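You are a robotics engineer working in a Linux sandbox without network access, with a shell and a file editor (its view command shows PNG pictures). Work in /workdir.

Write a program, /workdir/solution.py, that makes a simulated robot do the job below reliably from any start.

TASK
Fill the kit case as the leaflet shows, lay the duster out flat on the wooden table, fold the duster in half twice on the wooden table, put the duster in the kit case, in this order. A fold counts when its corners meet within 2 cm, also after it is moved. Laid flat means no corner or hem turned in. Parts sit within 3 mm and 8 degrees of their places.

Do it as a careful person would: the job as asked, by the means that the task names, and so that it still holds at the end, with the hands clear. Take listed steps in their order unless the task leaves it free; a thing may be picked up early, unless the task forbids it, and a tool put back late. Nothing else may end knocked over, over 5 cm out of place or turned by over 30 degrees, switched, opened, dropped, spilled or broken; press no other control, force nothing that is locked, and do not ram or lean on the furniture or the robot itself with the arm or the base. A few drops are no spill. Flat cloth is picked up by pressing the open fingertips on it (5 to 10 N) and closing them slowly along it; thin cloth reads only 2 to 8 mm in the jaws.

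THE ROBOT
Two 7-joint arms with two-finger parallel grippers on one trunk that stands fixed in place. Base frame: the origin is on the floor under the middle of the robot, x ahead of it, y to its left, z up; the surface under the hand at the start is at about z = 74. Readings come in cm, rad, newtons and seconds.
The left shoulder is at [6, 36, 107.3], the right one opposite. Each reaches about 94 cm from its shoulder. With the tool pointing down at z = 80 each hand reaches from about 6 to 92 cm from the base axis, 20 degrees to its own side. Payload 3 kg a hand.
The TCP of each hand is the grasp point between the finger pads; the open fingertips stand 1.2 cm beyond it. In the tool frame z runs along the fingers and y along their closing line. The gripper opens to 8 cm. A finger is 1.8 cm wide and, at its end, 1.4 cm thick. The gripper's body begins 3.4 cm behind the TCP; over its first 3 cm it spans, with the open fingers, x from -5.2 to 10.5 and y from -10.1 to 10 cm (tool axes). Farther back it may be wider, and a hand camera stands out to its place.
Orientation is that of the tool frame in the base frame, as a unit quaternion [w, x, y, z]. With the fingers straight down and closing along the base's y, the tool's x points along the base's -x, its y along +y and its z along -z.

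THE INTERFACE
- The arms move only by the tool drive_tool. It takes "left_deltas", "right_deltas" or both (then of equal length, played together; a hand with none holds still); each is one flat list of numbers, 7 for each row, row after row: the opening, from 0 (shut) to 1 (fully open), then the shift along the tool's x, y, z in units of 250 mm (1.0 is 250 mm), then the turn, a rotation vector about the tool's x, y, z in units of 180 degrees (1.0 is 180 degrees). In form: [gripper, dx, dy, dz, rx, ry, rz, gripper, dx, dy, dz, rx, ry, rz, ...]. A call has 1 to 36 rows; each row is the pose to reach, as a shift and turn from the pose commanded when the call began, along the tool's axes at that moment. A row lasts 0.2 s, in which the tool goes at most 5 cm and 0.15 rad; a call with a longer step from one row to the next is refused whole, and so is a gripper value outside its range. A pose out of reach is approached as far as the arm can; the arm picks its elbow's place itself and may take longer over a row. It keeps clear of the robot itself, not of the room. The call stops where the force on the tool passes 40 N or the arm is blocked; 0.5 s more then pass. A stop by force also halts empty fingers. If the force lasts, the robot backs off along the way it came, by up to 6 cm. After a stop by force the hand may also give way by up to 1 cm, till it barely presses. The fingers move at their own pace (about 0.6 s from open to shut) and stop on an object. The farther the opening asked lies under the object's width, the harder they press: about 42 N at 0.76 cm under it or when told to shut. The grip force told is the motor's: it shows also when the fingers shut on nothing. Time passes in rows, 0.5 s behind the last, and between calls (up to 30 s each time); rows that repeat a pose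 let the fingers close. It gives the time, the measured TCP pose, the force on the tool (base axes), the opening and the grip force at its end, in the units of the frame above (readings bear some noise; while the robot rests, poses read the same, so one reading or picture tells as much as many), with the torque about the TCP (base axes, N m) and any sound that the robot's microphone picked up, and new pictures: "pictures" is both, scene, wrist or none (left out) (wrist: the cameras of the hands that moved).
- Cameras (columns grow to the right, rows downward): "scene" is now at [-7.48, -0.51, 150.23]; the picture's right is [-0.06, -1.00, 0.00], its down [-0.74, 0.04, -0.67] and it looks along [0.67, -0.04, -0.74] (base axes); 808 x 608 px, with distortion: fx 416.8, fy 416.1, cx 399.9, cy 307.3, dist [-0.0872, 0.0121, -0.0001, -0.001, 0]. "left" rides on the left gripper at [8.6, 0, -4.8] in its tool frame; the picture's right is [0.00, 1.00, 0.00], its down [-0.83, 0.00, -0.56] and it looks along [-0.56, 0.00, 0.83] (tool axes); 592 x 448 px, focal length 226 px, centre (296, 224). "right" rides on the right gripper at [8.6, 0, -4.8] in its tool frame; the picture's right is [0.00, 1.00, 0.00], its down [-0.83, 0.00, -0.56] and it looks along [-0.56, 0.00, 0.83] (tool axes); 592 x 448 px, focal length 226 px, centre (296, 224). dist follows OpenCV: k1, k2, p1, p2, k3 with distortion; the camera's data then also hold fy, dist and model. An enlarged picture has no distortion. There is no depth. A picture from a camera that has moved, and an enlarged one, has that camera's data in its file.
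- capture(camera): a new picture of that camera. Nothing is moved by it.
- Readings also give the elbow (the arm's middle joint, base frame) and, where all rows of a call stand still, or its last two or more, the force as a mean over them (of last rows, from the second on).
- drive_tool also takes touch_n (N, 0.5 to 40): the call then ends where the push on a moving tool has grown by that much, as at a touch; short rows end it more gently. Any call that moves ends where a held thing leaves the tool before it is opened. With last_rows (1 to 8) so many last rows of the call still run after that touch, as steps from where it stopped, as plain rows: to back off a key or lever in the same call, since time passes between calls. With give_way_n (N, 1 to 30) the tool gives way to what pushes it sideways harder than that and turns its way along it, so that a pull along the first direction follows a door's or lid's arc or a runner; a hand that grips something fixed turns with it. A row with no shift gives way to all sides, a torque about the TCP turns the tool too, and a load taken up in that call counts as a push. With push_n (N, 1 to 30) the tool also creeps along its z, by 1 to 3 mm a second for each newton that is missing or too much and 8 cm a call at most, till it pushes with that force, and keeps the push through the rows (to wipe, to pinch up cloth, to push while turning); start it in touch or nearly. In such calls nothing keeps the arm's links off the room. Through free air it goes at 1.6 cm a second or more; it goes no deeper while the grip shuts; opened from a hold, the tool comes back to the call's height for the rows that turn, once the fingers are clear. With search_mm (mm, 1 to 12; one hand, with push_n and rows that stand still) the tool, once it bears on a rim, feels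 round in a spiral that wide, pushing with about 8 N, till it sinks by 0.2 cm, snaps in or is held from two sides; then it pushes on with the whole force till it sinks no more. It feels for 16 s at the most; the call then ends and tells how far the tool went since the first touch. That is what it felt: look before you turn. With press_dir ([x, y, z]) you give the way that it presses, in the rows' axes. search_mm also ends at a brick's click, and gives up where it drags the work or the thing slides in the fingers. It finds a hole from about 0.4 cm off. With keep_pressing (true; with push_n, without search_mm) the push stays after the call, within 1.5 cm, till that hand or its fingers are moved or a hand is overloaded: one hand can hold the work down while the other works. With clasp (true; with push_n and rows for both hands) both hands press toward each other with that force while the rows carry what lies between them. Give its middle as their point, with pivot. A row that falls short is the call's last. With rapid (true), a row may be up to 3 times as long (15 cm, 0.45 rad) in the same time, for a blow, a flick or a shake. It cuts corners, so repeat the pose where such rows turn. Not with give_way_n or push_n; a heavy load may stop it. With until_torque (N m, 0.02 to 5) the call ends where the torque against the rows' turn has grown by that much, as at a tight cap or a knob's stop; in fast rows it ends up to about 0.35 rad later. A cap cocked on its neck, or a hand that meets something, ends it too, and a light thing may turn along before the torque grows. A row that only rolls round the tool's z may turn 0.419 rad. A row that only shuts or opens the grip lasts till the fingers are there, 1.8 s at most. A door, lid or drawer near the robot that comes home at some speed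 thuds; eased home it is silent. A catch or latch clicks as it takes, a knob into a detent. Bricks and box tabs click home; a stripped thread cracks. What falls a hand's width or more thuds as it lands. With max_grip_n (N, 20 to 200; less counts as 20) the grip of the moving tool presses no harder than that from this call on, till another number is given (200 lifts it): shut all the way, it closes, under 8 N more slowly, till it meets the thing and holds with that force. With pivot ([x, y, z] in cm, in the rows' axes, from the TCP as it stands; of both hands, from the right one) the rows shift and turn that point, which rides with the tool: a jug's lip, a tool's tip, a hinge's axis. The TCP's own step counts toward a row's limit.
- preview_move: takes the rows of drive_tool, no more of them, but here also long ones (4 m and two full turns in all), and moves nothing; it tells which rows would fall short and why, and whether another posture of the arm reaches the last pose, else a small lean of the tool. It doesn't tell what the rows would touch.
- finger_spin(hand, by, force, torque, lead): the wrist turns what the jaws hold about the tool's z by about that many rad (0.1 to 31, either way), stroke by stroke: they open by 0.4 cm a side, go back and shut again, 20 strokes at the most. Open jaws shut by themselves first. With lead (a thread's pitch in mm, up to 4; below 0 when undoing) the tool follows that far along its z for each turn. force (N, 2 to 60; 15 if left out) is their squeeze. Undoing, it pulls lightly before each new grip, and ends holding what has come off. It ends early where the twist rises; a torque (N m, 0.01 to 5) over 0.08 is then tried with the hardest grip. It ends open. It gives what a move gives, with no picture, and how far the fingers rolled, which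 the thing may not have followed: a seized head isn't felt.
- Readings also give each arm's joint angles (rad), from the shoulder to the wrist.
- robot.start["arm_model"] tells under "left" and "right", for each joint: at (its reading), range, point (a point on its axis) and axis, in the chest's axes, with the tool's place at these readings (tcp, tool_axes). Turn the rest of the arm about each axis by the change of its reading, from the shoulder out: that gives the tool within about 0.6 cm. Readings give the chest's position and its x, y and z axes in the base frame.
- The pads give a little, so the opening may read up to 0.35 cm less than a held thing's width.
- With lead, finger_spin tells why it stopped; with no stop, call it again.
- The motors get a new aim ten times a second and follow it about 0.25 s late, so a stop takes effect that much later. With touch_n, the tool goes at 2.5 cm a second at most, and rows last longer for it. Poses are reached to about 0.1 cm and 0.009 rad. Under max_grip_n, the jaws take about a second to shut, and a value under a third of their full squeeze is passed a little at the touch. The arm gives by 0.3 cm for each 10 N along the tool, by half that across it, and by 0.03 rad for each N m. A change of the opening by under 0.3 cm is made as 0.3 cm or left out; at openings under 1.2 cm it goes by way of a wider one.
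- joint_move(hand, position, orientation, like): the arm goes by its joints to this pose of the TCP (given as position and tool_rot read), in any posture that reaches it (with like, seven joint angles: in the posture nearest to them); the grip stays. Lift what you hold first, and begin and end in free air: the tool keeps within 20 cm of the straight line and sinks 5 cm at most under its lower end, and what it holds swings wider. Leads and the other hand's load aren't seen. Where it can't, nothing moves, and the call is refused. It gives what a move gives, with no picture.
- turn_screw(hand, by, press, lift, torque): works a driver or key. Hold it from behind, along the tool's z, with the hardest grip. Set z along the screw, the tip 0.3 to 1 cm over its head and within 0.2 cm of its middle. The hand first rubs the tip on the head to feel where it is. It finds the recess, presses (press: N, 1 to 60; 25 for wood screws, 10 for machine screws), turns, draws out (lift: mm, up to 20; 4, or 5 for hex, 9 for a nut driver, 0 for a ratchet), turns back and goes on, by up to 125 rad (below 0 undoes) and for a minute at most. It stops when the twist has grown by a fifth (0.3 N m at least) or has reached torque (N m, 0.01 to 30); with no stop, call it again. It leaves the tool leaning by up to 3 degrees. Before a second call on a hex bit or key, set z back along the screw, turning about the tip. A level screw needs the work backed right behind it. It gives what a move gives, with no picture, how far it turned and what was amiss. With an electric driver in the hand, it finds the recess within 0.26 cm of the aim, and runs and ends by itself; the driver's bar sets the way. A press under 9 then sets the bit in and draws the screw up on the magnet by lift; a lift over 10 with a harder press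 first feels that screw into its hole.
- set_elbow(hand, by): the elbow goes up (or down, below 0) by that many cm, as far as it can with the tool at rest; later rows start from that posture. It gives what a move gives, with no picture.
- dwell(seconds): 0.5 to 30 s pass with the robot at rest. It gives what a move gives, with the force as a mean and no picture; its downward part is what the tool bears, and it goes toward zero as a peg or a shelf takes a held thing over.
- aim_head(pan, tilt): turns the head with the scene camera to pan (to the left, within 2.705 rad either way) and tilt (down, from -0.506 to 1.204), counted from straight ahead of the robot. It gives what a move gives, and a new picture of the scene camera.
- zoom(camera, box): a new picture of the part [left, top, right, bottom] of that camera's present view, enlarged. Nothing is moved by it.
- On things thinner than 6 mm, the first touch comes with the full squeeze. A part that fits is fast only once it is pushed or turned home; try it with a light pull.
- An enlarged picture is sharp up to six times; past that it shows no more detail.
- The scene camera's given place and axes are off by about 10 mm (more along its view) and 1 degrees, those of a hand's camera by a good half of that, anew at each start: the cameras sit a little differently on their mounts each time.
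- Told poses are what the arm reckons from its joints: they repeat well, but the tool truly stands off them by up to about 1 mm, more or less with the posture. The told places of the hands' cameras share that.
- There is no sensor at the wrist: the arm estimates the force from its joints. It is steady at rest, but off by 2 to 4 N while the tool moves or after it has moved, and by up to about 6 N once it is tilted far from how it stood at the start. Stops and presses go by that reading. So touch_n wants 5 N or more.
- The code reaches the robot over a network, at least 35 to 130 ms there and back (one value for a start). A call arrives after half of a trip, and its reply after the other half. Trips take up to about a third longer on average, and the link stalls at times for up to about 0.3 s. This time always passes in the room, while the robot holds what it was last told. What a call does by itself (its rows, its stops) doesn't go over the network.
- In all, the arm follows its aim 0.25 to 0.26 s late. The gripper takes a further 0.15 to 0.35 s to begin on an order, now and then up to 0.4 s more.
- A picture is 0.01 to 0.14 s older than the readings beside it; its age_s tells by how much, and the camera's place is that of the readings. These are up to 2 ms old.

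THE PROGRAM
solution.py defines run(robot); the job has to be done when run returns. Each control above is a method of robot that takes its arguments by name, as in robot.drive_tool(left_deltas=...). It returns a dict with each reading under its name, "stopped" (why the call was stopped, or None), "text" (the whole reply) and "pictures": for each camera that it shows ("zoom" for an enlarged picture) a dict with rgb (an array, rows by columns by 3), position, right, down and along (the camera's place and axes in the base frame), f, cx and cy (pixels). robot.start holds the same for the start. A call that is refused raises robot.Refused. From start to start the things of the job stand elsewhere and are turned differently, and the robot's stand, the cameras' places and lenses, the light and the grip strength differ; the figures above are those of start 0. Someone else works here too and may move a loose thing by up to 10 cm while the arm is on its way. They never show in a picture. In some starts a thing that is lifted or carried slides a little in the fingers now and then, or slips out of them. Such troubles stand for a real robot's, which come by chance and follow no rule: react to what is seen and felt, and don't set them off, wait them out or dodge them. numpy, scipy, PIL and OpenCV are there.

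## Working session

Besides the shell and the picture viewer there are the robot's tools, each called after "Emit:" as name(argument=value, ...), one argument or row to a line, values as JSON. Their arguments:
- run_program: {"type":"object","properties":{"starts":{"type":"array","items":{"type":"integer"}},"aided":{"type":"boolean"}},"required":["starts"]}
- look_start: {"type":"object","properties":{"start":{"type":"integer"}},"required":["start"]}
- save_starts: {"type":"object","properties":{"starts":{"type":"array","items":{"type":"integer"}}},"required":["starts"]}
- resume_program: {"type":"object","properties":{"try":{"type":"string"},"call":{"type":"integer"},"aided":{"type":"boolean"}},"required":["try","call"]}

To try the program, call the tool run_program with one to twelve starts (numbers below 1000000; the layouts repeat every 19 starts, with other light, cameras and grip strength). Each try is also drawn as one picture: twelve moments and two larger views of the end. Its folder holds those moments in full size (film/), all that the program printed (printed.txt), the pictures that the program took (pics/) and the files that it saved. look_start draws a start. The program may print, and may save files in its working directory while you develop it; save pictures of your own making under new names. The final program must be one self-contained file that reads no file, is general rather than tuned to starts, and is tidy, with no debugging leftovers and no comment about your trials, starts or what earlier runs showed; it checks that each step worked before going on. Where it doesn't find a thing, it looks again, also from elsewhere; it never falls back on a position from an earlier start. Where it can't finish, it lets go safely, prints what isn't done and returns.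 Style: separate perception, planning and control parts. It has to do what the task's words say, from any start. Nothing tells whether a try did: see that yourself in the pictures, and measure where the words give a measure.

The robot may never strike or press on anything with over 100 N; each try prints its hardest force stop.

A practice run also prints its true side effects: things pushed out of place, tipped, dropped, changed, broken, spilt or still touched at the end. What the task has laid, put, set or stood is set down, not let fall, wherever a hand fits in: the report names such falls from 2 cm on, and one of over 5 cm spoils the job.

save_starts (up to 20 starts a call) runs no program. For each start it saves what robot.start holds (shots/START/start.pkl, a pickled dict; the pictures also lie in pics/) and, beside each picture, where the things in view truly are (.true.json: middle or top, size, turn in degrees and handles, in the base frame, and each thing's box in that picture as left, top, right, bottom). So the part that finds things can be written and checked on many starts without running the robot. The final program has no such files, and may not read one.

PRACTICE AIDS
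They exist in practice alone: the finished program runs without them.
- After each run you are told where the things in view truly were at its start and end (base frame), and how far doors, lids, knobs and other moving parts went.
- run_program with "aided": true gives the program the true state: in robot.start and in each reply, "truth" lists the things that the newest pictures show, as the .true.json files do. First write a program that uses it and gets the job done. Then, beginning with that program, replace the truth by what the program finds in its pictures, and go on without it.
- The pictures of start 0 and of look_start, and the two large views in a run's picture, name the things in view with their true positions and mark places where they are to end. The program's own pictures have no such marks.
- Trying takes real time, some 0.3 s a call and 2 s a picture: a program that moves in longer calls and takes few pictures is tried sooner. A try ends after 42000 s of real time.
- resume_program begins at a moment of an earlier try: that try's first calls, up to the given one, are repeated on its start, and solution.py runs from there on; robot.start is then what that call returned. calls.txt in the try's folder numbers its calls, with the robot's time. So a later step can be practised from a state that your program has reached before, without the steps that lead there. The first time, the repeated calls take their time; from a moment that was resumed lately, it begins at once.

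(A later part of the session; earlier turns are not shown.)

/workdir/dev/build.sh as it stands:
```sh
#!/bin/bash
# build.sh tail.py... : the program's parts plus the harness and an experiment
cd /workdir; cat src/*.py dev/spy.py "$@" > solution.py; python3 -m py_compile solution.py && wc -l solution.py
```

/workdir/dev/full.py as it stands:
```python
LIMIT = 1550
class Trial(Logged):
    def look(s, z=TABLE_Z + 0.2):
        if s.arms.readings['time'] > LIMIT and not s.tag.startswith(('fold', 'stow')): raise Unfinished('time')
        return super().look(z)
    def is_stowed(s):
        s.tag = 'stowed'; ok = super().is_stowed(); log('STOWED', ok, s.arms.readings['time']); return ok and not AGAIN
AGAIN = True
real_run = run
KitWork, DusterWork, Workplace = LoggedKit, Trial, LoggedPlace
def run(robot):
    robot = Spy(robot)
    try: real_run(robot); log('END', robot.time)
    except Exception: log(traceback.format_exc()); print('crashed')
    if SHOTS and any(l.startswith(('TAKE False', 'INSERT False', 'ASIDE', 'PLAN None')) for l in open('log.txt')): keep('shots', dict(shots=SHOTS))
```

```bash
cd /workdir; cat src/m_place.py src/n_kit.py
```

```text
class Workplace:
    """The robot at its table: surveys it, and takes the hands about it."""
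    LOOKOUTS = ((40, -34), (52, -18), (50, -48))
    RACK_VIEWS = {"right": ((-4, 2, 94, 0, 10), (-6, -2, 100, 70, 10), (-6, 3, 100, -80, 10)),
                  "left": ((-12, 20, 104, -30, 0), (-8, 24, 108, -90, 0), (-6, 24, 104, -140, 0))}
    CASE_VIEWS = ((6, -6, -90), (-3, -11, 0), (16, -6, -60), (-3, 16, 0), (-12, 0, -90))

    def __init__(self, robot):
        self.arms, self.eyes = Arms(robot), Eyes(robot)
        self.case = self.table = None

    # ---- getting about

    def park(self, hand):
        """A pose in which a hand is out of the other's way and view."""
        if hand == "left":
            return Pose((34, 42, 112))
        return Pose((28, -42 if self.case is None else self.case.middle[1] - 13, 114))

    def make_room_for(self, hand):
        other = HANDS[1 - HANDS.index(hand)]
        if not self.arms.is_at({other: self.park(other)}):
            self.go({other: self.park(other)})

    def go(self, goal, onward=(), opening=None):
        """Takes hands to a step by a free way: directly, from above, or from their parking places."""
        arms = self.arms
        over = {hand: leaned_into_reach(hand, pose.raised_to(max(pose.position[2], 104)))
                for hand, pose in goal.items()}
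        arms.rise(goal, min(88, *(pose.position[2] for pose in goal.values())))
        if arms.travel(goal, onward, opening):
            return True
        for retreat in (False, True):
            arms.rise(goal, 104)
            for hand in goal if retreat else ():
                arms.travel({hand: self.park(hand)})
                arms.untangle(hand, self.park(hand))
            if arms.travel(over, [goal, *onward], opening) and arms.move(goal):
                return True
        return False

    def approach(self, step, opening, height=84):
        """Takes open hands down on a step from above."""
        above, near = ({hand: pose.raised_to(z(pose)) for hand, pose in step.items()}
                       for z in (lambda pose: height, lambda pose: pose.position[2] + 2.5))
        return (self.go(above, [step], opening) and self.arms.move(near, pace=3.0)
                and self.arms.move(step, pace=1.3))

    def hop(self, goal, opening=None):
        """Takes the right hand over the things on the table to a pose; True if it arrives."""
        start, middle = self.arms.pose("right"), self.case.place([-3, -4])
        for height in (94, 104):
            up, down = ([leaned_into_reach("right", higher) for higher in climb(
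                self.table, pose, height - pose.position[2]) if pose.position[2] < height] for pose in (start, goal))
            leaving, coming = (leaned_into_reach("right", pose.moved_to(at(middle, height))) for pose in (start, goal))
            for first, detour in itertools.product((up, []), ([], [leaving], [coming], [leaving, coming])):
                steps = [{"right": pose} for pose in (*first, *detour, *down[::-1], goal)]
                if self.arms.can_follow(steps):
                    return self.arms.move(*steps, opening=opening)
        return False

    def stand_clear(self):
        """Sets down by touch what a hand may still hold, and takes both hands up."""
        arms = self.arms
        for hand in HANDS:
            if arms.opening[hand] == 0 and arms.width(hand) > 0.08:
                arms.move({hand: resting(arms.pose(hand), FULL_OPENING, TABLE_Z + 0.5)}, pace=0.5, touch_n=6)
                arms.jaws([hand], min(arms.width(hand) + 2.5, FULL_OPENING))
        arms.rise(HANDS, 96, pace=2.0)

    # ---- surveying

    def case_views(self):
        """Pictures of the case and its surroundings, from one side after another."""
        for x, y, yaw in self.CASE_VIEWS:
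            if self.hop(pulled_into_reach("right", Pose(self.case.place([x, y], 109), yaw, 5)), FULL_OPENING):
                yield self.eyes.look("right")

    def remeasure_case(self, picture, empty):
        """Takes up the place of the case from a picture; False if that doesn't show it."""
        rough, match = match_outline(picture.above_fingers(), self.case)
        case = match > 0.55 and refine_case(self.eyes.enlarge("right", picture, rough.rack_corners(), 1.0), rough, empty)
        self.case = case or self.case
        return bool(case)

    def find_case(self):
        for x, y in self.LOOKOUTS:
            self.go({"left": self.park("left"), "right": Pose((x, y, 114))})
            case, match = match_rack(self.eyes.look("right"), (x - 5, y - 41), (x + 60, y + 34),
                                     0.25, range(-30, 31, 5))
            if match > 0.7:
                return case
        raise Unfinished("the kit case can't be found")

    def overview(self):
        """Pictures of the whole table from both hands."""
        x, y = self.case.middle
        self.go({"left": Pose((x - 3, y + 45, 116), 0, 5),
                 "right": pulled_into_reach("right", Pose((x, y + 3, 112), 0, 10))})
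        return {hand: self.eyes.look(hand) for hand in HANDS}

    def rack_views(self, hand):
        """Traced pictures of the empty rack from several sides."""
        views = []
        self.make_room_for(hand)
        for x, y, z, yaw, pitch in self.RACK_VIEWS[hand]:
            pose = Pose(self.case.place([ROW_X + x, y], z), yaw, pitch)
            self.arms.move({hand: pulled_into_reach(hand, pose)})
            views.append(self.rack_view(hand, self.eyes.look(hand)))
        return views

    def rack_view(self, hand, picture):
        picture = self.eyes.enlarge(hand, picture, self.case.rack_corners(), 2.0)
        return picture, trace_rack(picture, self.case)

    def survey(self):
        """Finds the case and the table, and how the cameras sit on the hands."""
        for _ in range(3):
            self.eyes.mount = {hand: np.zeros(6) for hand in HANDS}
            self.case = self.find_case()
            overview = self.overview()
            views = {"right": [self.rack_view("right", overview["right"])] + self.rack_views("right"),
                     "left": self.rack_views("left")}
            views = {hand: [view for view in views[hand] if view[1]] for hand in HANDS}
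            if len(views["right"]) < 3 or len(views["left"]) < 2:
                continue
            right, self.case, misfit = calibrate(views["right"], self.case)
            left, _, other_misfit = calibrate(views["left"], self.case, fixed=True)
            self.eyes.mount = {"left": left, "right": right}
            self.table = Table([overview[hand].remounted(self.eyes.mount[hand]) for hand in HANDS])
            if self.table.found and max(misfit, other_misfit) < 0.04:
                self.arms.obstacles = fixtures(self.table) + case_solids(self.case)
                return
        raise Unfinished("the table and the case can't be measured")


class KitWork:
    """Stands the parts in their sockets, in the order of the leaflet's steps."""
    GRIP_FORCE = 25
    THERE, FOUND, SURE = 0.25, 0.4, 0.58     # matches that confirm a part, suggest one, and end the search

    def __init__(self, place):
        self.place, self.arms, self.eyes, self.table = place, place.arms, place.eyes, place.table
        self.loose, self.seated = {}, []
        self.failed = []             # poses of the hand that did no good
        self.grip = None             # the part in the hand and the hand's pose, when it was taken

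    def planner(self, kind=None):
        """A planner for the table as it was last seen; the arm keeps clear of all but the part of this kind."""
        planner = KitPlanner(self.table, self.place.case, list(self.loose.values()), self.seated, self.failed)
        self.arms.obstacles = planner.obstacles(kind)
        return planner

    def empty_sockets(self):
        return [kind.name for kind in KINDS if kind not in self.seated]

    # ---- looking

    def find_parts(self, thorough):
        """Looks from one side after another till the case and the loose parts are found."""
        guesses = {kind: [] for kind in KINDS if kind not in self.seated}
        pictures, sure, measured = [], set(), False
        for picture in self.place.case_views():
            measured = measured or self.place.remeasure_case(picture, self.empty_sockets())
            pictures.append(picture.above_fingers())
            for kind, lying in itertools.product(guesses, (False, True)):
                if kind not in sure:
                    part, match = find_part(pictures[-1], kind, self.table, self.place.case, lying)
                    guesses[kind] += [part] * (match > self.FOUND)
                    sure |= {kind} if match > self.SURE and not thorough else set()
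            if measured and len(sure) == len(guesses):
                break
        if not measured:
            raise Unfinished("the kit case can't be found again")
        self.loose = {kind: likeliest(pictures, parts) for kind, parts in guesses.items() if parts}

    def look_closely(self, expected):
        """The part as an enlarged picture shows it near where it is expected, and its match."""
        return find_near(self.eyes.enlarge("right", self.eyes.look("right"), expected.corners(), 1.5), expected)

    def aim(self, plan):
        """Takes the open hand above the part; returns the plan corrected by a close look, or None."""
        for _ in range(3):
            if not plan:
                break
            arrived = self.place.hop(climb(self.table, plan.grasp, EXIT)[-1], plan.opening)
            part, match = self.look_closely(plan.part) if arrived else (None, 0.0)
            if match < self.THERE:
                self.failed.append(plan.grasp)
                break
            self.loose[part.kind] = part
            planner = self.planner(part.kind)
            if planner.allows(plan.corrected(part)):
                return plan.corrected(part)
            plan = planner.transfer(part) if plan.in_socket else planner.best_transfer(
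                part, planner.grasps(part), [plan.goal])[1]
        return None

    # ---- taking and letting go

    def follow(self, poses, **options):
        return self.arms.move(*({"right": pose} for pose in poses), **options)

    def held(self):
        """The part in the hand, where it should be now."""
        part, pose = self.grip
        return part.carried(pose, self.arms.pose("right"))

    def holds(self):
        return bool(self.grip) and self.arms.width("right") > 1.0 and "left the tool" not in (self.arms.stopped or "")

    def withdraw(self, up=EXIT):
        return self.follow(climb(self.table, self.arms.pose("right"), up), pace=1.6)

    def still_holds(self):
        """Whether the part is in the hand; if it isn't, the hand is taken up out of the way."""
        held = self.holds()
        if not held:
            self.grip = None
            self.withdraw()
        return held

    def take(self, plan):
        """Comes down on the part, grips it and lifts it a little; True if the hand holds it."""
        arms, way = self.arms, climb(self.table, plan.grasp, EXIT)[::-1]
        if self.follow(way, pace=2.0):
            self.follow([plan.grasp], pace=0.5, touch_n=8)
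        if dist(arms.pose("right").position, plan.grasp.position) < 1.0:
            arms.jaws(["right"], 0.0, max_grip_n=self.GRIP_FORCE)
            if abs(arms.width("right") - plan.width) < 0.5:
                self.grip = plan.part.gripped(arms.pose("right")), arms.pose("right")
                self.withdraw(3.1)
                return self.still_holds()
            arms.jaws(["right"], plan.opening)
        self.failed.append(plan.grasp)
        self.withdraw()
        return False

    def nudge(self, press, shift):
        """Presses the shut fingertips on a lying part, and draws it along."""
        way = climb(self.table, press, EXIT)[::-1]
        self.failed.append(press)
        if self.place.hop(way[0], 0.0):
            if self.follow(way, pace=2.0):
                self.follow([press.shifted(UP * -1.0)], pace=0.4, touch_n=6)
            now = self.arms.pose("right")
            if dist(now.position, press.position) < 0.7:
                shares = np.r_[0, 0, np.linspace(0, 1, 5 + int(np.linalg.norm(shift) / 0.6)), 1]
                self.arms.press([{"right": now.shifted(shift * share)} for share in shares],
                                [{"right": 0.0}] * len(shares), 6)
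            self.withdraw()

    def let_go(self):
        self.arms.jaws(["right"], min(self.arms.width("right") + 0.9, FULL_OPENING))
        self.grip = None
        self.withdraw()

    # ---- putting down

    def hover(self, goal):
        """Brings the held part above its goal, as low as it can; True if it is still in the hand there."""
        pose, part = self.arms.pose("right"), self.held()
        over = part.bring(pose, goal).shifted(UP * 7.1)
        way = next(filter(self.arms.can_follow, self.planner(part.kind).low_ways(part, pose, over)), None)
        if way:
            arrived = self.arms.move(*way, pace=3.0)
        else:
            arrived = self.withdraw(max(TABLE_Z + EXIT - part.foot[2], 0.1)) and self.place.hop(over)
        return self.still_holds() and arrived

    def lower(self, goal, floor):
        """Lowers the held part toward its goal, from a little above `floor` on by touch."""
        put = self.held().bring(self.arms.pose("right"), goal)
        self.follow([put.shifted(UP * (floor + 2.2 - goal.foot[2]))], pace=1.5)
        self.follow([put.shifted(UP * -0.6)], pace=0.25, touch_n=6)

    def push(self, force, **options):
        self.arms.press([self.arms.poses(["right"])] * 6, [{"right": 0.0}] * 6, force, **options)

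    def insert(self, goal):
        """Puts the held part in its socket, and pushes it home; False if it doesn't go in."""
        planner, empty = self.planner(goal.kind), self.empty_sockets()
        if not self.hover(goal):
            return False
        picture = self.eyes.enlarge("right", self.eyes.look("right"), self.place.case.rack_corners(), 0.8)
        case = refine_case(picture, self.place.case, empty)
        if not case or dist(case.middle, self.place.case.middle) > 0.8:
            return False
        self.place.case = case
        goal = self.planner(goal.kind).seat(goal.kind, bearing(goal.axes[:, 0]) - planner.case.yaw)
        self.lower(goal, RACK_Z)
        if self.held().foot[2] > RACK_Z - 0.2:
            self.push(8, search_mm=4)
        for force in (12, 30):
            if SOCKET_Z + 0.12 < self.held().foot[2] < RACK_Z - 0.2:
                self.push(force)
        if self.held().foot[2] > RACK_Z - 0.7:
            self.withdraw()
            return False
        self.let_go()
        return self.press_home(goal)

    def press_home(self, part):
        """Feels for the top of a part in its socket, and presses on it if it stands proud; True if it is home."""
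        arms = self.arms
        home = Pose(part.place([0, 0, part.kind.height + FINGERTIP]), arms.pose("right").yaw)
        over = home.shifted(UP * 3.2)
        if not (self.follow([over], pace=2.0, opening=0.0) or self.place.go({"right": over})):
            return False
        self.follow([home.shifted(UP * -0.5)], pace=0.25, touch_n=6)
        for force in (15, 30):
            if 0.2 < arms.pose("right").position[2] - home.position[2] < 2.0:
                self.push(force)
        proud = arms.pose("right").position[2] - home.position[2]
        self.withdraw()
        return abs(proud) < 0.3

    def set_down(self, goal):
        """Stands the held part on the table."""
        if self.hover(goal):
            self.lower(goal, TABLE_Z)
            self.let_go()

    def set_aside(self):
        """Stands the held part on a spare spot."""
        planner = self.planner(self.held().kind)
        plan = planner.best_transfer(self.held(), [(0.0, self.arms.pose("right"))], planner.spare_goals(self.held()))[1]
        if plan:
            self.set_down(plan.goal)

    # ---- the whole

    def fit(self, kind):
        """Gets one part into its socket."""
        for attempt in range(24):
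            self.planner()
            self.find_parts(thorough=attempt > 0)
            part, planner = self.loose.get(kind), self.planner()
            plan = part and planner.transfer(part)
            stroke = part and not plan and part.tilt > 45 and planner.nudge(part)
            if stroke:
                self.nudge(*stroke)
                continue
            plan = part and self.aim(plan or planner.make_way_for(part))
            if not (plan and self.take(plan)):
                continue
            if not plan.in_socket:
                self.set_down(plan.goal)
            elif self.insert(plan.goal):
                self.seated.append(kind)
                del self.loose[kind]
                return
            if self.holds():
                self.set_aside()
            if self.holds():
                break
        raise Unfinished(f"the {kind.name} is not in its socket")

    def run(self):
        self.place.make_room_for("right")
        for kind in KINDS:
            self.fit(kind)
```

```bash
cd /workdir; sed -i 's/^LIMIT = 1550/LIMIT = 2500/' dev/full.py; dev/build.sh dev/work.py dev/kit.py dev/full.py; cat dev/work.py | head -120
```

```text
2961 solution.py
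def mismatch():
    c = np.array(TRUTH['duster']['own_corners'])
    return np.array([[dist(a, b) for b in c] for a in c])[np.triu_indices(4, 1)].round(1)
def variant_rng(robot):
    return np.random.default_rng(int(robot.start['pictures']['scene']['rgb'][::37, ::41].astype(int).sum()))
class Logged(DusterWork):
    tag = 'x'; order = None
    def sheet_in(s, picture, z, *a):
        s.pictures = getattr(s, 'pictures', [])[-1:] + [picture]
        return super().sheet_in(picture, z, *a)
    def rel(s, tag, fresh=True):
        """own corners in the order FL, NL, NR, FR of the flat duster, from the first"""
        if not TRUTH.get('duster') or s.order is None: return
        if fresh: s.arms.robot.capture(camera='scene')
        c = np.array(TRUTH['duster']['own_corners'])[s.order]
        log('REL', tag, c[0], (c - c[0])[1:].round(1).tolist(), 'max', mismatch().max(), 'top', TRUTH['duster']['top_z'], [s.arms.width(h) for h in HANDS], 'call', s.arms.robot.n)
    def look(s, z=TABLE_Z + 0.2):
        sheet = super().look(z); t = s.table
        show_sheet(s, sheet, Plan(s.pictures[0], (t.front - 5, t.right), (t.back, t.left), 74.2, .125), s.tag)
        keep(f'look{COUNT[0]:02d}', dict(picture=raw(s.pictures[1]), truth=TRUTH.get('duster'), table=vars(s.table), tag=s.tag, case=(*s.place.case.middle, s.place.case.yaw), mount=s.eyes.mount))
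        if s.tag.startswith(('fold', 'stow')): log('FOLDED', s.tag, sheet.sides().round(1), round(sheet.area), 'slant', round(slant_of(sheet.quadrilateral()), 1), sheet.quadrilateral()[2:].round(1).tolist()); s.rel('look', False)
        else: log('  hems', [(round(float(c), 1), a.place.round(1).tolist(), b.place.round(1).tolist()) for c, a, b in sorted(hems(sheet), key=lambda h: h[0])[:3]])
        return sheet
    def pinch(s, pinches, more=0.0):
        mark(s, *[p.pose for p in pinches.values()]); ok = super().pinch(pinches, more)
        log('PINCH' if ok else 'NOPINCH', s.tag, more, {h: s.arms.width(h) for h in pinches}, 'g', list(s.gathered.values()), [(p.opening, p.push, p.pose.angles.round().astype(int).tolist(), round(wrist_bend(h, p.pose)), s.arms.readings[h + '_joint angles'][5]) for h, p in pinches.items()])
        return ok
    def drag_out(s, *a):
        s.tag = 'drag'; return super().drag_out(*a)
    def smooth(s, sheet):
        s.tag = 'smooth'; log('SMOOTH'); return super().smooth(sheet)
    def stroke(s, presses, shifts, turn=0.0):
        mark(s, *[p.pose for p in presses.values()]); return super().stroke(presses, shifts, turn)
    def spread(s, plan):
        s.tag = 'toward' if plan.way < 0 else 'away'; log('LAY', s.tag, 'turn', round(Pair(poses_of(plan.pinches)).turn), 'takes', len(plan.takes()), 'slack', plan.slack, 'peel', False, {h: a.round().tolist() for h, a in plan.pair.angles.items()})
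        return super().spread(plan)
    def lay_by_hem(s, sheet):
        s.tag = 'fetch'; return super().lay_by_hem(sheet)
    def seen_reach(s, corner, outward, slope):
        r = super().seen_reach(corner, outward, slope); log('REACH', slope, r and round(r - corner[:2] @ outward, 2))
        keep(f'reach{COUNT[0]:02d}_{int(slope > 0)}', dict(picture=raw(s.pictures[-1]), truth=TRUTH.get('duster'), corner=corner, outward=outward, order=s.order)); return r
    def corners_meet(s, sheet, floor):
        ok = super().corners_meet(sheet, floor); log('MEET', ok); s.rel('met', False); return ok
    def lay_flat(s):
        s.tag = 'unfold' if s.tag != 'x' else 'x'; return super().lay_flat()
    def first_fold(s, plan):
        s.tag = 'fold1'; log('PLAN fold1', plan.centre)
        if TRUTH.get('duster'):
            c = np.array(TRUTH['duster']['own_corners'])[:, :2]; s.order = np.argsort([bearing(p - c.mean(0)) % 360 for p in c]); s.rel('flat', False)
        return super().first_fold(plan)
    def second_fold(s):
        s.tag = 'fold2'; ok = super().second_fold(); log('FOLD2', ok); return ok
    def scoop(s, plan):
        ok = super().scoop(plan); log('SCOOP', s.tag, ok, plan.hand, s.arms.width(plan.hand)); s.rel('scooped'); return ok
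    def aim(s, plan):
        s.rel('top'); before = plan.near, plan.far; ok = super().aim(plan); log('AIM', ok, *before, '->', plan.near, plan.far); return ok
    def stow(s):
        s.tag = 'stow'; ok = super().stow(); log('STOW', ok); return ok
    def carry(s, steps, pace):
        ok = super().carry(steps, pace)
        if not ok: log('CARRYFAIL')
        elif s.tag.startswith(('fold', 'stow')): s.rel('carried')
        return ok
```

Emit:
run_program(
  starts=[247,249,251,252,255,256,257,259,260,261,262,264],
  aided=true,
)

```text
start 247: the program ran to its end; ended at 2538 s after 1426 calls; force stops 0; side effects: none; picture: runs/085_start247/film.png
truly, at the start (base frame, cm): contact fluid bottle middle [50.6, -56.9, 78.3], turned -3.0 degrees; swab tube middle [69.2, -50.6, 78.3], turned 2.0 degrees; polish tin middle [42.2, -56.0, 76.8], turned 97.0 degrees; dust brush middle [64.5, -53.1, 77.8], turned -86.0 degrees; cleaning cartridge middle [83.7, -44.5, 77.3], turned -151.0 degrees; duster middle [63.3, 26.4, 76.1], its own corners [[58.1, 19.7, 74.2], [51.3, 28.1, 74.8], [67.1, 22.5, 79.4], [64.8, 20.5, 74.1]], 21% lying open; wooden table top [70.0, -6.5, 74.0], turned 90.0 degrees; kit case top [50.7, -34.0, 74.4], turned 90.0 degrees; kit case middle [55.0, -34.0, 76.0], turned -90.0 degrees; leaflet middle [87.5, -15.6, 87.3], turned -93.0 degrees
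truly, at the end (base frame, cm): contact fluid bottle middle [66.3, -25.8, 79.7], turned 150.0 degrees; swab tube middle [66.3, -30.0, 79.7], turned 3.0 degrees; polish tin middle [66.4, -34.2, 78.2], turned -113.0 degrees; dust brush middle [66.3, -38.4, 79.2], turned 64.0 degrees; cleaning cartridge middle [66.4, -42.4, 78.7], turned 179.0 degrees; duster middle [48.5, 18.4, 75.1], its own corners [[44.9, -0.4, 75.7], [56.2, 14.9, 75.5], [52.5, 40.5, 77.5], [53.2, 14.2, 74.2]], 39% lying open; wooden table top [70.0, -6.5, 74.0], turned 90.0 degrees; kit case top [50.8, -34.0, 74.4], turned 90.0 degrees; grey supply plug middle [56.0, 60.9, 74.6], turned -180.0 degrees; grey supply plug middle [66.0, 58.9, 74.6], turned -180.0 degrees; white phono plug middle [61.0, 70.0, 74.6], turned -180.0 degrees
Not done: folding the duster and putting it in the case (time).

start 249: the program ran to its end; ended at 1719 s after 979 calls; force stops 4, the hardest at 56 N; side effects: duster on the floor; picture: runs/085_start249/film.png
truly, at the start (base frame, cm): contact fluid bottle middle [45.0, -57.0, 78.3], turned -132.0 degrees; swab tube middle [70.4, -60.9, 78.3], turned -67.0 degrees; polish tin middle [76.8, -51.9, 76.8], turned -117.0 degrees; dust brush middle [58.1, -61.4, 77.8], turned -55.0 degrees; cleaning cartridge middle [45.8, -64.0, 77.3], turned -150.0 degrees; duster middle [53.9, 13.9, 76.3], its own corners [[52.9, 7.3, 74.1], [42.3, 11.8, 74.1], [56.3, 11.0, 80.0], [65.8, 10.7, 74.1]], 21% lying open; wooden table top [65.0, -11.5, 74.0], turned 90.0 degrees; kit case top [45.7, -39.0, 74.4], turned 90.0 degrees; leaflet middle [78.6, -15.1, 87.3], turned -84.0 degrees; kit case middle [50.0, -39.0, 76.0], turned -90.0 degrees
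truly, at the end (base frame, cm): contact fluid bottle middle [60.9, -30.0, 79.7], turned -72.0 degrees; swab tube middle [60.7, -34.1, 79.7], turned 112.0 degrees; polish tin middle [60.8, -38.5, 78.2], turned -57.0 degrees; dust brush middle [60.7, -42.8, 79.2], turned 125.0 degrees; cleaning cartridge middle [60.9, -46.7, 78.7], turned 1.0 degrees; duster middle [31.7, 9.7, 1.0], its own corners [[35.2, 30.8, 0.1], [24.3, 12.7, 0.1], [27.5, -11.8, 1.0], [22.2, 6.2, 0.1]], 37% lying open; wooden table top [65.0, -11.5, 74.0], turned 90.0 degrees; kit case top [45.3, -38.3, 74.4], turned 90.0 degrees; kit case middle [49.6, -38.3, 76.0], turned -90.0 degrees; grey supply plug middle [51.0, 55.9, 74.6], turned -180.0 degrees
Not done: folding the duster and putting it in the case (the duster can't be found).

start 251: the program ran to its end; ended at 2534 s after 1464 calls; force stops 6, the hardest at 57 N; side effects: none; picture: runs/085_start251/film.png
truly, at the start (base frame, cm): contact fluid bottle middle [46.1, -61.3, 78.3], turned -86.0 degrees; swab tube middle [65.8, -58.1, 78.3], turned 113.0 degrees; polish tin middle [38.8, -61.4, 76.8], turned 128.0 degrees; dust brush middle [46.2, -54.9, 77.8], turned -90.0 degrees; cleaning cartridge middle [74.5, -60.2, 77.3], turned 81.0 degrees; duster middle [58.6, 15.0, 75.9], its own corners [[55.3, 8.7, 74.1], [46.8, 16.4, 74.7], [61.1, 11.7, 78.4], [67.6, 7.0, 74.5]], 22% lying open; wooden table top [65.0, -11.5, 74.0], turned 90.0 degrees; kit case top [45.7, -39.0, 74.4], turned 90.0 degrees; kit case middle [50.0, -39.0, 76.0], turned -90.0 degrees; leaflet middle [77.6, -9.7, 87.3], turned -90.0 degrees
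truly, at the end (base frame, cm): contact fluid bottle middle [61.1, -30.6, 79.7], turned -26.0 degrees; swab tube middle [61.1, -34.8, 79.7], turned -98.0 degrees; polish tin middle [61.1, -39.1, 78.2], turned -52.0 degrees; dust brush middle [61.1, -43.4, 79.2], turned -60.0 degrees; cleaning cartridge middle [61.2, -47.3, 78.7], turned -1.0 degrees; duster middle [47.8, -2.1, 74.4], its own corners [[61.8, 16.0, 74.8], [62.9, -15.1, 74.1], [34.8, -21.0, 74.7], [30.6, 11.6, 75.3]], 88% lying open; wooden table top [65.0, -11.5, 74.0], turned 90.0 degrees; kit case top [45.6, -38.9, 74.4], turned 90.0 degrees; leaflet middle [78.1, -9.8, 87.3], turned -91.0 degrees; kit case middle [49.9, -38.9, 76.0], turned -90.0 degrees
Not done: folding the duster and putting it in the case (time).

start 252: the program ran to its end; ended at 2534 s after 1426 calls; force stops 2, the hardest at 48 N; side effects: none; picture: runs/085_start252/film.png
truly, at the start (base frame, cm): contact fluid bottle middle [42.9, -75.0, 78.3], turned 29.0 degrees; swab tube middle [37.5, -67.2, 78.3], turned -101.0 degrees; polish tin middle [79.7, -67.6, 76.8], turned -94.0 degrees; dust brush middle [48.9, -69.4, 77.8], turned -101.0 degrees; cleaning cartridge middle [69.4, -71.5, 77.3], turned -70.0 degrees; duster middle [59.5, 15.6, 76.4], its own corners [[56.2, 10.4, 74.1], [48.2, 18.0, 74.1], [62.5, 12.9, 80.1], [63.0, 8.5, 74.1]], 20% lying open; wooden table top [65.0, -21.5, 74.0], turned 90.0 degrees; kit case top [45.7, -49.0, 74.4], turned 90.0 degrees; kit case middle [50.0, -49.0, 76.0], turned -90.0 degrees
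truly, at the end (base frame, cm): contact fluid bottle middle [61.2, -41.0, 79.7], turned 178.0 degrees; swab tube middle [61.3, -45.0, 79.7], turned 50.0 degrees; polish tin middle [61.2, -49.4, 78.2], turned 56.0 degrees; dust brush middle [61.3, -53.6, 79.2], turned 78.0 degrees; cleaning cartridge middle [61.3, -57.6, 78.7], turned 180.0 degrees; duster middle [53.1, 5.9, 74.4], its own corners [[70.1, -5.5, 74.5], [65.6, 19.7, 74.1], [36.2, 22.2, 74.5], [38.9, -11.2, 74.5]], 85% lying open; wooden table top [65.0, -21.5, 74.0], turned 90.0 degrees; kit case top [45.8, -49.1, 74.4], turned 90.0 degrees; grey supply plug middle [61.0, 43.9, 74.6], turned -180.0 degrees; leaflet middle [82.2, -36.5, 87.3], turned -73.0 degrees; grey supply plug middle [51.0, 45.9, 74.6], turned -180.0 degrees; power unit middle [85.5, 50.0, 77.3], turned -90.0 degrees; white phono plug middle [56.0, 55.0, 74.6], turned -180.0 degrees
Not done: folding the duster and putting it in the case (time).

start 255: the program ran to its end; ended at 2526 s after 1395 calls; force stops 1, the hardest at 40 N; side effects: none; picture: runs/085_start255/film.png
truly, at the start (base frame, cm): contact fluid bottle middle [61.4, -52.0, 78.3], turned 59.0 degrees; swab tube middle [69.1, -49.1, 78.3], turned -98.0 degrees; polish tin middle [75.4, -35.1, 76.8], turned -173.0 degrees; dust brush middle [47.6, -47.9, 77.8], turned -123.0 degrees; cleaning cartridge middle [37.8, -46.7, 77.3], turned -95.0 degrees; duster middle [61.7, 25.6, 76.2], its own corners [[57.2, 21.5, 74.1], [50.8, 31.9, 74.1], [62.4, 22.9, 78.6], [67.3, 16.1, 74.1]], 23% lying open; wooden table top [65.0, -1.5, 74.0], turned 90.0 degrees; kit case top [45.7, -29.0, 74.4], turned 90.0 degrees; kit case middle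 [50.0, -29.0, 76.0], turned -90.0 degrees; leaflet middle [82.7, -3.2, 87.3], turned -85.0 degrees
truly, at the end (base frame, cm): contact fluid bottle middle [61.1, -21.1, 79.7], turned -99.0 degrees; swab tube middle [61.0, -25.2, 79.7], turned 53.0 degrees; polish tin middle [60.9, -29.7, 78.2], turned -144.0 degrees; dust brush middle [60.8, -33.9, 79.2], turned 27.0 degrees; cleaning cartridge middle [60.8, -37.8, 78.7], turned -1.0 degrees; duster middle [51.3, 8.1, 74.4], its own corners [[36.0, 25.8, 74.4], [36.4, -7.6, 74.1], [67.0, -8.1, 75.4], [66.8, 19.8, 74.5]], 86% lying open; wooden table top [65.0, -1.5, 74.0], turned 90.0 degrees; kit case top [45.4, -29.0, 74.4], turned 89.0 degrees; leaflet middle [82.7, -3.2, 87.3], turned -85.0 degrees; kit case middle [49.7, -29.1, 76.0], turned -91.0 degrees
Not done: folding the duster and putting it in the case (time).

start 256: the program ran to its end; ended at 2521 s after 1390 calls; force stops 1, the hardest at 40 N; side effects: none; picture: runs/085_start256/film.png
truly, at the start (base frame, cm): contact fluid bottle middle [84.0, -58.7, 78.3], turned 156.0 degrees; swab tube middle [80.0, -47.0, 78.3], turned -41.0 degrees; polish tin middle [80.8, -40.2, 76.8], turned -7.0 degrees; dust brush middle [71.0, -48.4, 77.8], turned -66.0 degrees; cleaning cartridge middle [54.0, -55.4, 77.3], turned 122.0 degrees; duster middle [62.0, 27.8, 76.2], its own corners [[60.0, 21.7, 74.1], [50.9, 27.5, 74.5], [62.5, 25.3, 80.5], [67.3, 19.5, 74.1]], 22% lying open; wooden table top [75.0, -6.5, 74.0], turned 90.0 degrees; kit case top [55.7, -34.0, 74.4], turned 90.0 degrees; kit case middle [60.0, -34.0, 76.0], turned -90.0 degrees
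truly, at the end (base frame, cm): contact fluid bottle middle [71.2, -25.9, 79.7], turned -113.0 degrees; swab tube middle [71.2, -30.0, 79.7], turned 19.0 degrees; polish tin middle [71.2, -34.3, 78.2], turned 23.0 degrees; dust brush middle [71.3, -38.6, 79.2], turned -66.0 degrees; cleaning cartridge middle [71.4, -42.5, 78.7], turned -180.0 degrees; duster middle [61.3, 6.0, 74.2], its own corners [[46.1, 23.5, 75.5], [79.0, 20.7, 74.4], [74.6, -11.5, 74.1], [44.0, -9.5, 74.1]], 97% lying open; wooden table top [75.0, -6.5, 74.0], turned 90.0 degrees; kit case top [55.8, -34.1, 74.4], turned 90.0 degrees; kit case middle [60.1, -34.1, 76.0], turned -90.0 degrees
Not done: folding the duster and putting it in the case (time).

start 257: the program ran to its end; ended at 2656 s after 1541 calls; force stops 5, the hardest at 72 N; side effects: none; picture: runs/085_start257/film.png
truly, at the start (base frame, cm): contact fluid bottle middle [69.7, -52.5, 78.3], turned 113.0 degrees; swab tube middle [63.2, -48.7, 78.3], turned -24.0 degrees; polish tin middle [41.2, -57.0, 76.8], turned -98.0 degrees; dust brush middle [67.6, -57.3, 77.8], turned -67.0 degrees; cleaning cartridge middle [41.7, -49.4, 77.3], turned 80.0 degrees; duster middle [55.6, 30.5, 76.0], its own corners [[54.5, 21.9, 74.1], [44.4, 28.0, 74.1], [55.9, 27.4, 78.2], [63.0, 23.5, 74.1]], 22% lying open; wooden table top [70.0, -6.5, 74.0], turned 90.0 degrees; kit case top [50.7, -34.0, 74.4], turned 90.0 degrees; kit case middle [55.0, -34.0, 76.0], turned -90.0 degrees; leaflet middle [87.6, -26.6, 87.3], turned -79.0 degrees
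truly, at the end (base frame, cm): contact fluid bottle middle [66.3, -26.0, 79.7], turned 173.0 degrees; swab tube middle [66.4, -30.2, 79.7], turned 7.0 degrees; polish tin middle [66.5, -34.6, 78.2], turned 52.0 degrees; dust brush middle [66.5, -38.7, 79.2], turned 81.0 degrees; cleaning cartridge middle [66.6, -42.7, 78.7], turned 0.0 degrees; duster middle [50.2, -33.7, 74.8], its own corners [[43.3, -24.8, 75.5], [43.3, -25.3, 75.2], [43.4, -25.0, 74.7], [43.1, -26.4, 75.5]], 26% lying open; wooden table top [70.0, -6.5, 74.0], turned 90.0 degrees; kit case top [51.0, -34.3, 74.4], turned 90.0 degrees; kit case middle [55.3, -34.3, 76.0], turned -90.0 degrees; leaflet middle [87.6, -26.6, 87.3], turned -79.0 degrees
Not done: folding the duster and putting it in the case (time).

start 259: the program ran to its end; ended at 2560 s after 1477 calls; force stops 7, the hardest at 54 N; side effects: none; picture: runs/085_start259/film.png
truly, at the start (base frame, cm): contact fluid bottle middle [55.8, -57.5, 78.3], turned -1.0 degrees; swab tube middle [45.2, -54.2, 78.3], turned 139.0 degrees; polish tin middle [76.1, -45.5, 76.8], turned -103.0 degrees; dust brush middle [50.9, -59.1, 77.8], turned -118.0 degrees; cleaning cartridge middle [63.1, -54.4, 77.3], turned 39.0 degrees; duster middle [54.5, 15.4, 76.2], its own corners [[50.3, 10.3, 74.1], [43.9, 20.7, 74.1], [56.3, 12.1, 78.9], [61.0, 3.2, 74.1]], 23% lying open; wooden table top [65.0, -11.5, 74.0], turned 90.0 degrees; kit case top [45.7, -39.0, 74.4], turned 90.0 degrees; leaflet middle [79.1, -12.0, 87.3], turned -87.0 degrees; kit case middle [50.0, -39.0, 76.0], turned -90.0 degrees
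truly, at the end (base frame, cm): contact fluid bottle middle [61.3, -30.9, 79.7], turned 25.0 degrees; swab tube middle [61.2, -35.0, 79.7], turned 169.0 degrees; polish tin middle [61.3, -39.3, 78.2], turned -43.0 degrees; dust brush middle [61.4, -43.6, 79.2], turned 68.0 degrees; cleaning cartridge middle [61.4, -47.6, 78.8], turned 0.0 degrees; duster middle [43.1, 3.8, 74.5], its own corners [[37.8, 13.6, 74.6], [38.1, 13.5, 74.9], [37.9, 13.6, 76.1], [38.8, 11.3, 74.4]], 26% lying open; wooden table top [65.0, -11.5, 74.0], turned 90.0 degrees; kit case top [45.8, -39.1, 74.4], turned 90.0 degrees; kit case middle [50.1, -39.1, 76.0], turned -90.0 degrees; grey supply plug middle [51.0, 55.9, 74.6], turned -180.0 degrees
Not done: folding the duster and putting it in the case (time).

start 260: the program ran to its end; ended at 2536 s after 1471 calls; force stops 4, the hardest at 51 N; side effects: none; picture: runs/085_start260/film.png
truly, at the start (base frame, cm): contact fluid bottle middle [56.4, -69.9, 78.3], turned -35.0 degrees; swab tube middle [41.7, -74.0, 78.3], turned 39.0 degrees; polish tin middle [66.4, -69.8, 76.8], turned 5.0 degrees; dust brush middle [45.2, -65.8, 77.8], turned -61.0 degrees; cleaning cartridge middle [70.7, -58.3, 77.3], turned -166.0 degrees; duster middle [56.8, 15.5, 76.3], its own corners [[53.4, 10.6, 74.1], [46.2, 12.2, 74.1], [60.5, 14.7, 79.9], [65.8, 11.9, 74.1]], 20% lying open; wooden table top [65.0, -21.5, 74.0], turned 90.0 degrees; kit case top [45.7, -49.0, 74.4], turned 90.0 degrees; kit case middle [50.0, -49.0, 76.0], turned -90.0 degrees; leaflet middle [82.1, -24.4, 87.3], turned -88.0 degrees
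truly, at the end (base frame, cm): contact fluid bottle middle [61.6, -41.0, 79.7], turned 84.0 degrees; swab tube middle [61.5, -45.1, 79.7], turned -140.0 degrees; polish tin middle [61.5, -49.6, 78.2], turned 154.0 degrees; dust brush middle [61.3, -53.8, 79.2], turned -29.0 degrees; cleaning cartridge middle [61.3, -57.7, 78.7], turned 179.0 degrees; duster middle [47.0, 17.7, 75.3], its own corners [[45.9, 3.0, 77.1], [47.7, 25.6, 75.2], [48.7, 15.6, 77.0], [49.7, 1.5, 74.8]], 29% lying open; wooden table top [65.0, -21.5, 74.0], turned 90.0 degrees; kit case top [45.9, -48.9, 74.4], turned 89.0 degrees; grey supply plug middle [51.0, 45.9, 74.6], turned -180.0 degrees; grey supply plug middle [61.0, 43.9, 74.6], turned -180.0 degrees; white phono plug middle [56.0, 55.0, 74.6], turned -180.0 degrees; red phono plug middle [46.0, 59.0, 74.6], turned -180.0 degrees; yellow phono plug middle [66.0, 58.0, 74.6], turned -180.0 degrees
Not done: folding the duster and putting it in the case (time).

start 261: the program ran to its end; ended at 2505 s after 1387 calls; force stops 1, the hardest at 40 N; side effects: none; picture: runs/085_start261/film.png
truly, at the start (base frame, cm): contact fluid bottle middle [83.8, -41.7, 78.3], turned 93.0 degrees; swab tube middle [48.1, -47.8, 78.3], turned 87.0 degrees; polish tin middle [65.6, -52.8, 76.8], turned 132.0 degrees; dust brush middle [57.9, -48.3, 77.8], turned -52.0 degrees; cleaning cartridge middle [80.8, -54.2, 77.3], turned 18.0 degrees; duster middle [68.2, 31.0, 76.3], its own corners [[67.5, 25.0, 74.1], [57.5, 28.9, 74.1], [72.6, 31.2, 80.1], [73.7, 23.8, 74.1]], 21% lying open; wooden table top [75.0, -1.5, 74.0], turned 90.0 degrees; kit case top [55.7, -29.0, 74.4], turned 90.0 degrees; kit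 case middle [60.0, -29.0, 76.0], turned -90.0 degrees
truly, at the end (base frame, cm): contact fluid bottle middle [71.7, -20.6, 79.7], turned 124.0 degrees; swab tube middle [71.6, -24.8, 79.7], turned -124.0 degrees; polish tin middle [71.6, -29.1, 78.2], turned -78.0 degrees; dust brush middle [71.4, -33.4, 79.2], turned 128.0 degrees; cleaning cartridge middle [71.5, -37.2, 78.7], turned 179.0 degrees; duster middle [58.5, 6.0, 74.6], its own corners [[75.1, 20.3, 74.8], [44.7, 21.0, 75.9], [42.2, -9.0, 74.9], [68.5, 2.9, 74.3]], 72% lying open; wooden table top [75.0, -1.5, 74.0], turned 90.0 degrees; kit case top [56.0, -28.6, 74.4], turned 89.0 degrees; kit case middle [60.3, -28.7, 76.0], turned -91.0 degrees
Not done: folding the duster and putting it in the case (time).

start 262: the program ran to its end; ended at 2505 s after 1390 calls; force stops 10, the hardest at 60 N; side effects: none; picture: runs/085_start262/film.png
truly, at the start (base frame, cm): contact fluid bottle middle [69.9, -41.8, 78.3], turned 125.0 degrees; swab tube middle [64.2, -39.6, 78.3], turned 54.0 degrees; polish tin middle [51.5, -57.0, 76.8], turned -15.0 degrees; dust brush middle [43.1, -51.0, 77.8], turned -65.0 degrees; cleaning cartridge middle [33.4, -51.1, 77.3], turned -24.0 degrees; duster middle [54.4, 27.2, 76.1], its own corners [[51.0, 23.1, 74.1], [42.4, 29.6, 74.1], [59.0, 24.9, 78.6], [62.6, 19.3, 74.1]], 23% lying open; wooden table top [60.0, -6.5, 74.0], turned 90.0 degrees; kit case top [40.7, -34.0, 74.4], turned 90.0 degrees; kit case middle [45.0, -34.0, 76.0], turned -90.0 degrees; leaflet middle [75.6, -5.7, 87.3], turned -80.0 degrees
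truly, at the end (base frame, cm): contact fluid bottle middle [56.2, -25.8, 79.7], turned 95.0 degrees; swab tube middle [56.3, -30.0, 79.7], turned 84.0 degrees; polish tin middle [56.3, -34.3, 78.2], turned 165.0 degrees; dust brush middle [56.3, -38.6, 79.2], turned -35.0 degrees; cleaning cartridge middle [56.3, -42.5, 78.7], turned -180.0 degrees; duster middle [43.1, 5.5, 74.2], its own corners [[25.9, -10.2, 74.1], [27.9, 22.4, 74.9], [60.6, 21.7, 74.5], [59.1, -11.7, 74.6]], 98% lying open; wooden table top [60.0, -6.5, 74.0], turned 90.0 degrees; kit case top [40.8, -34.1, 74.4], turned 90.0 degrees; leaflet middle [75.6, -5.7, 87.3], turned -80.0 degrees; kit case middle [45.1, -34.0, 76.0], turned -90.0 degrees
Not done: folding the duster and putting it in the case (time).

start 264: the program ran to its end; ended at 2504 s after 1445 calls; force stops 4, the hardest at 54 N; side effects: none; picture: runs/085_start264/film.png
truly, at the start (base frame, cm): contact fluid bottle middle [73.6, -58.9, 78.3], turned -154.0 degrees; swab tube middle [33.0, -59.4, 78.3], turned 47.0 degrees; polish tin middle [33.5, -68.2, 76.8], turned 140.0 degrees; dust brush middle [49.1, -58.5, 77.8], turned -70.0 degrees; cleaning cartridge middle [65.1, -61.2, 77.3], turned -3.0 degrees; duster middle [48.2, 10.9, 76.3], its own corners [[45.2, 5.5, 74.1], [37.6, 14.9, 74.1], [50.2, 7.6, 79.2], [53.1, 1.0, 74.5]], 20% lying open; wooden table top [60.0, -16.5, 74.0], turned 90.0 degrees; kit case top [40.7, -44.0, 74.4], turned 90.0 degrees; kit case middle [45.0, -44.0, 76.0], turned -90.0 degrees; leaflet middle [78.8, -23.6, 87.3], turned -99.0 degrees
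truly, at the end (base frame, cm): contact fluid bottle middle [56.2, -35.9, 79.7], turned -126.0 degrees; swab tube middle [56.1, -40.0, 79.7], turned 76.0 degrees; polish tin middle [56.1, -44.4, 78.2], turned -40.0 degrees; dust brush middle [56.0, -48.5, 79.2], turned -68.0 degrees; cleaning cartridge middle [56.0, -52.6, 78.7], turned -1.0 degrees; duster middle [43.7, 17.9, 75.0], its own corners [[42.2, 20.6, 77.1], [42.5, 18.8, 75.4], [38.9, 6.2, 74.1], [41.9, 6.6, 74.1]], 31% lying open; wooden table top [60.0, -16.5, 74.0], turned 90.0 degrees; kit case top [40.6, -43.9, 74.4], turned 89.0 degrees; grey supply plug middle [46.0, 50.9, 74.6], turned -180.0 degrees; grey supply plug middle [56.0, 48.9, 74.6], turned -180.0 degrees; white phono plug middle [51.0, 60.0, 74.6], turned -180.0 degrees; red phono plug middle [41.0, 64.0, 74.6], turned -180.0 degrees; yellow phono plug middle [61.0, 63.0, 74.6], turned -180.0 degrees
Not done: folding the duster and putting it in the case (time).
```

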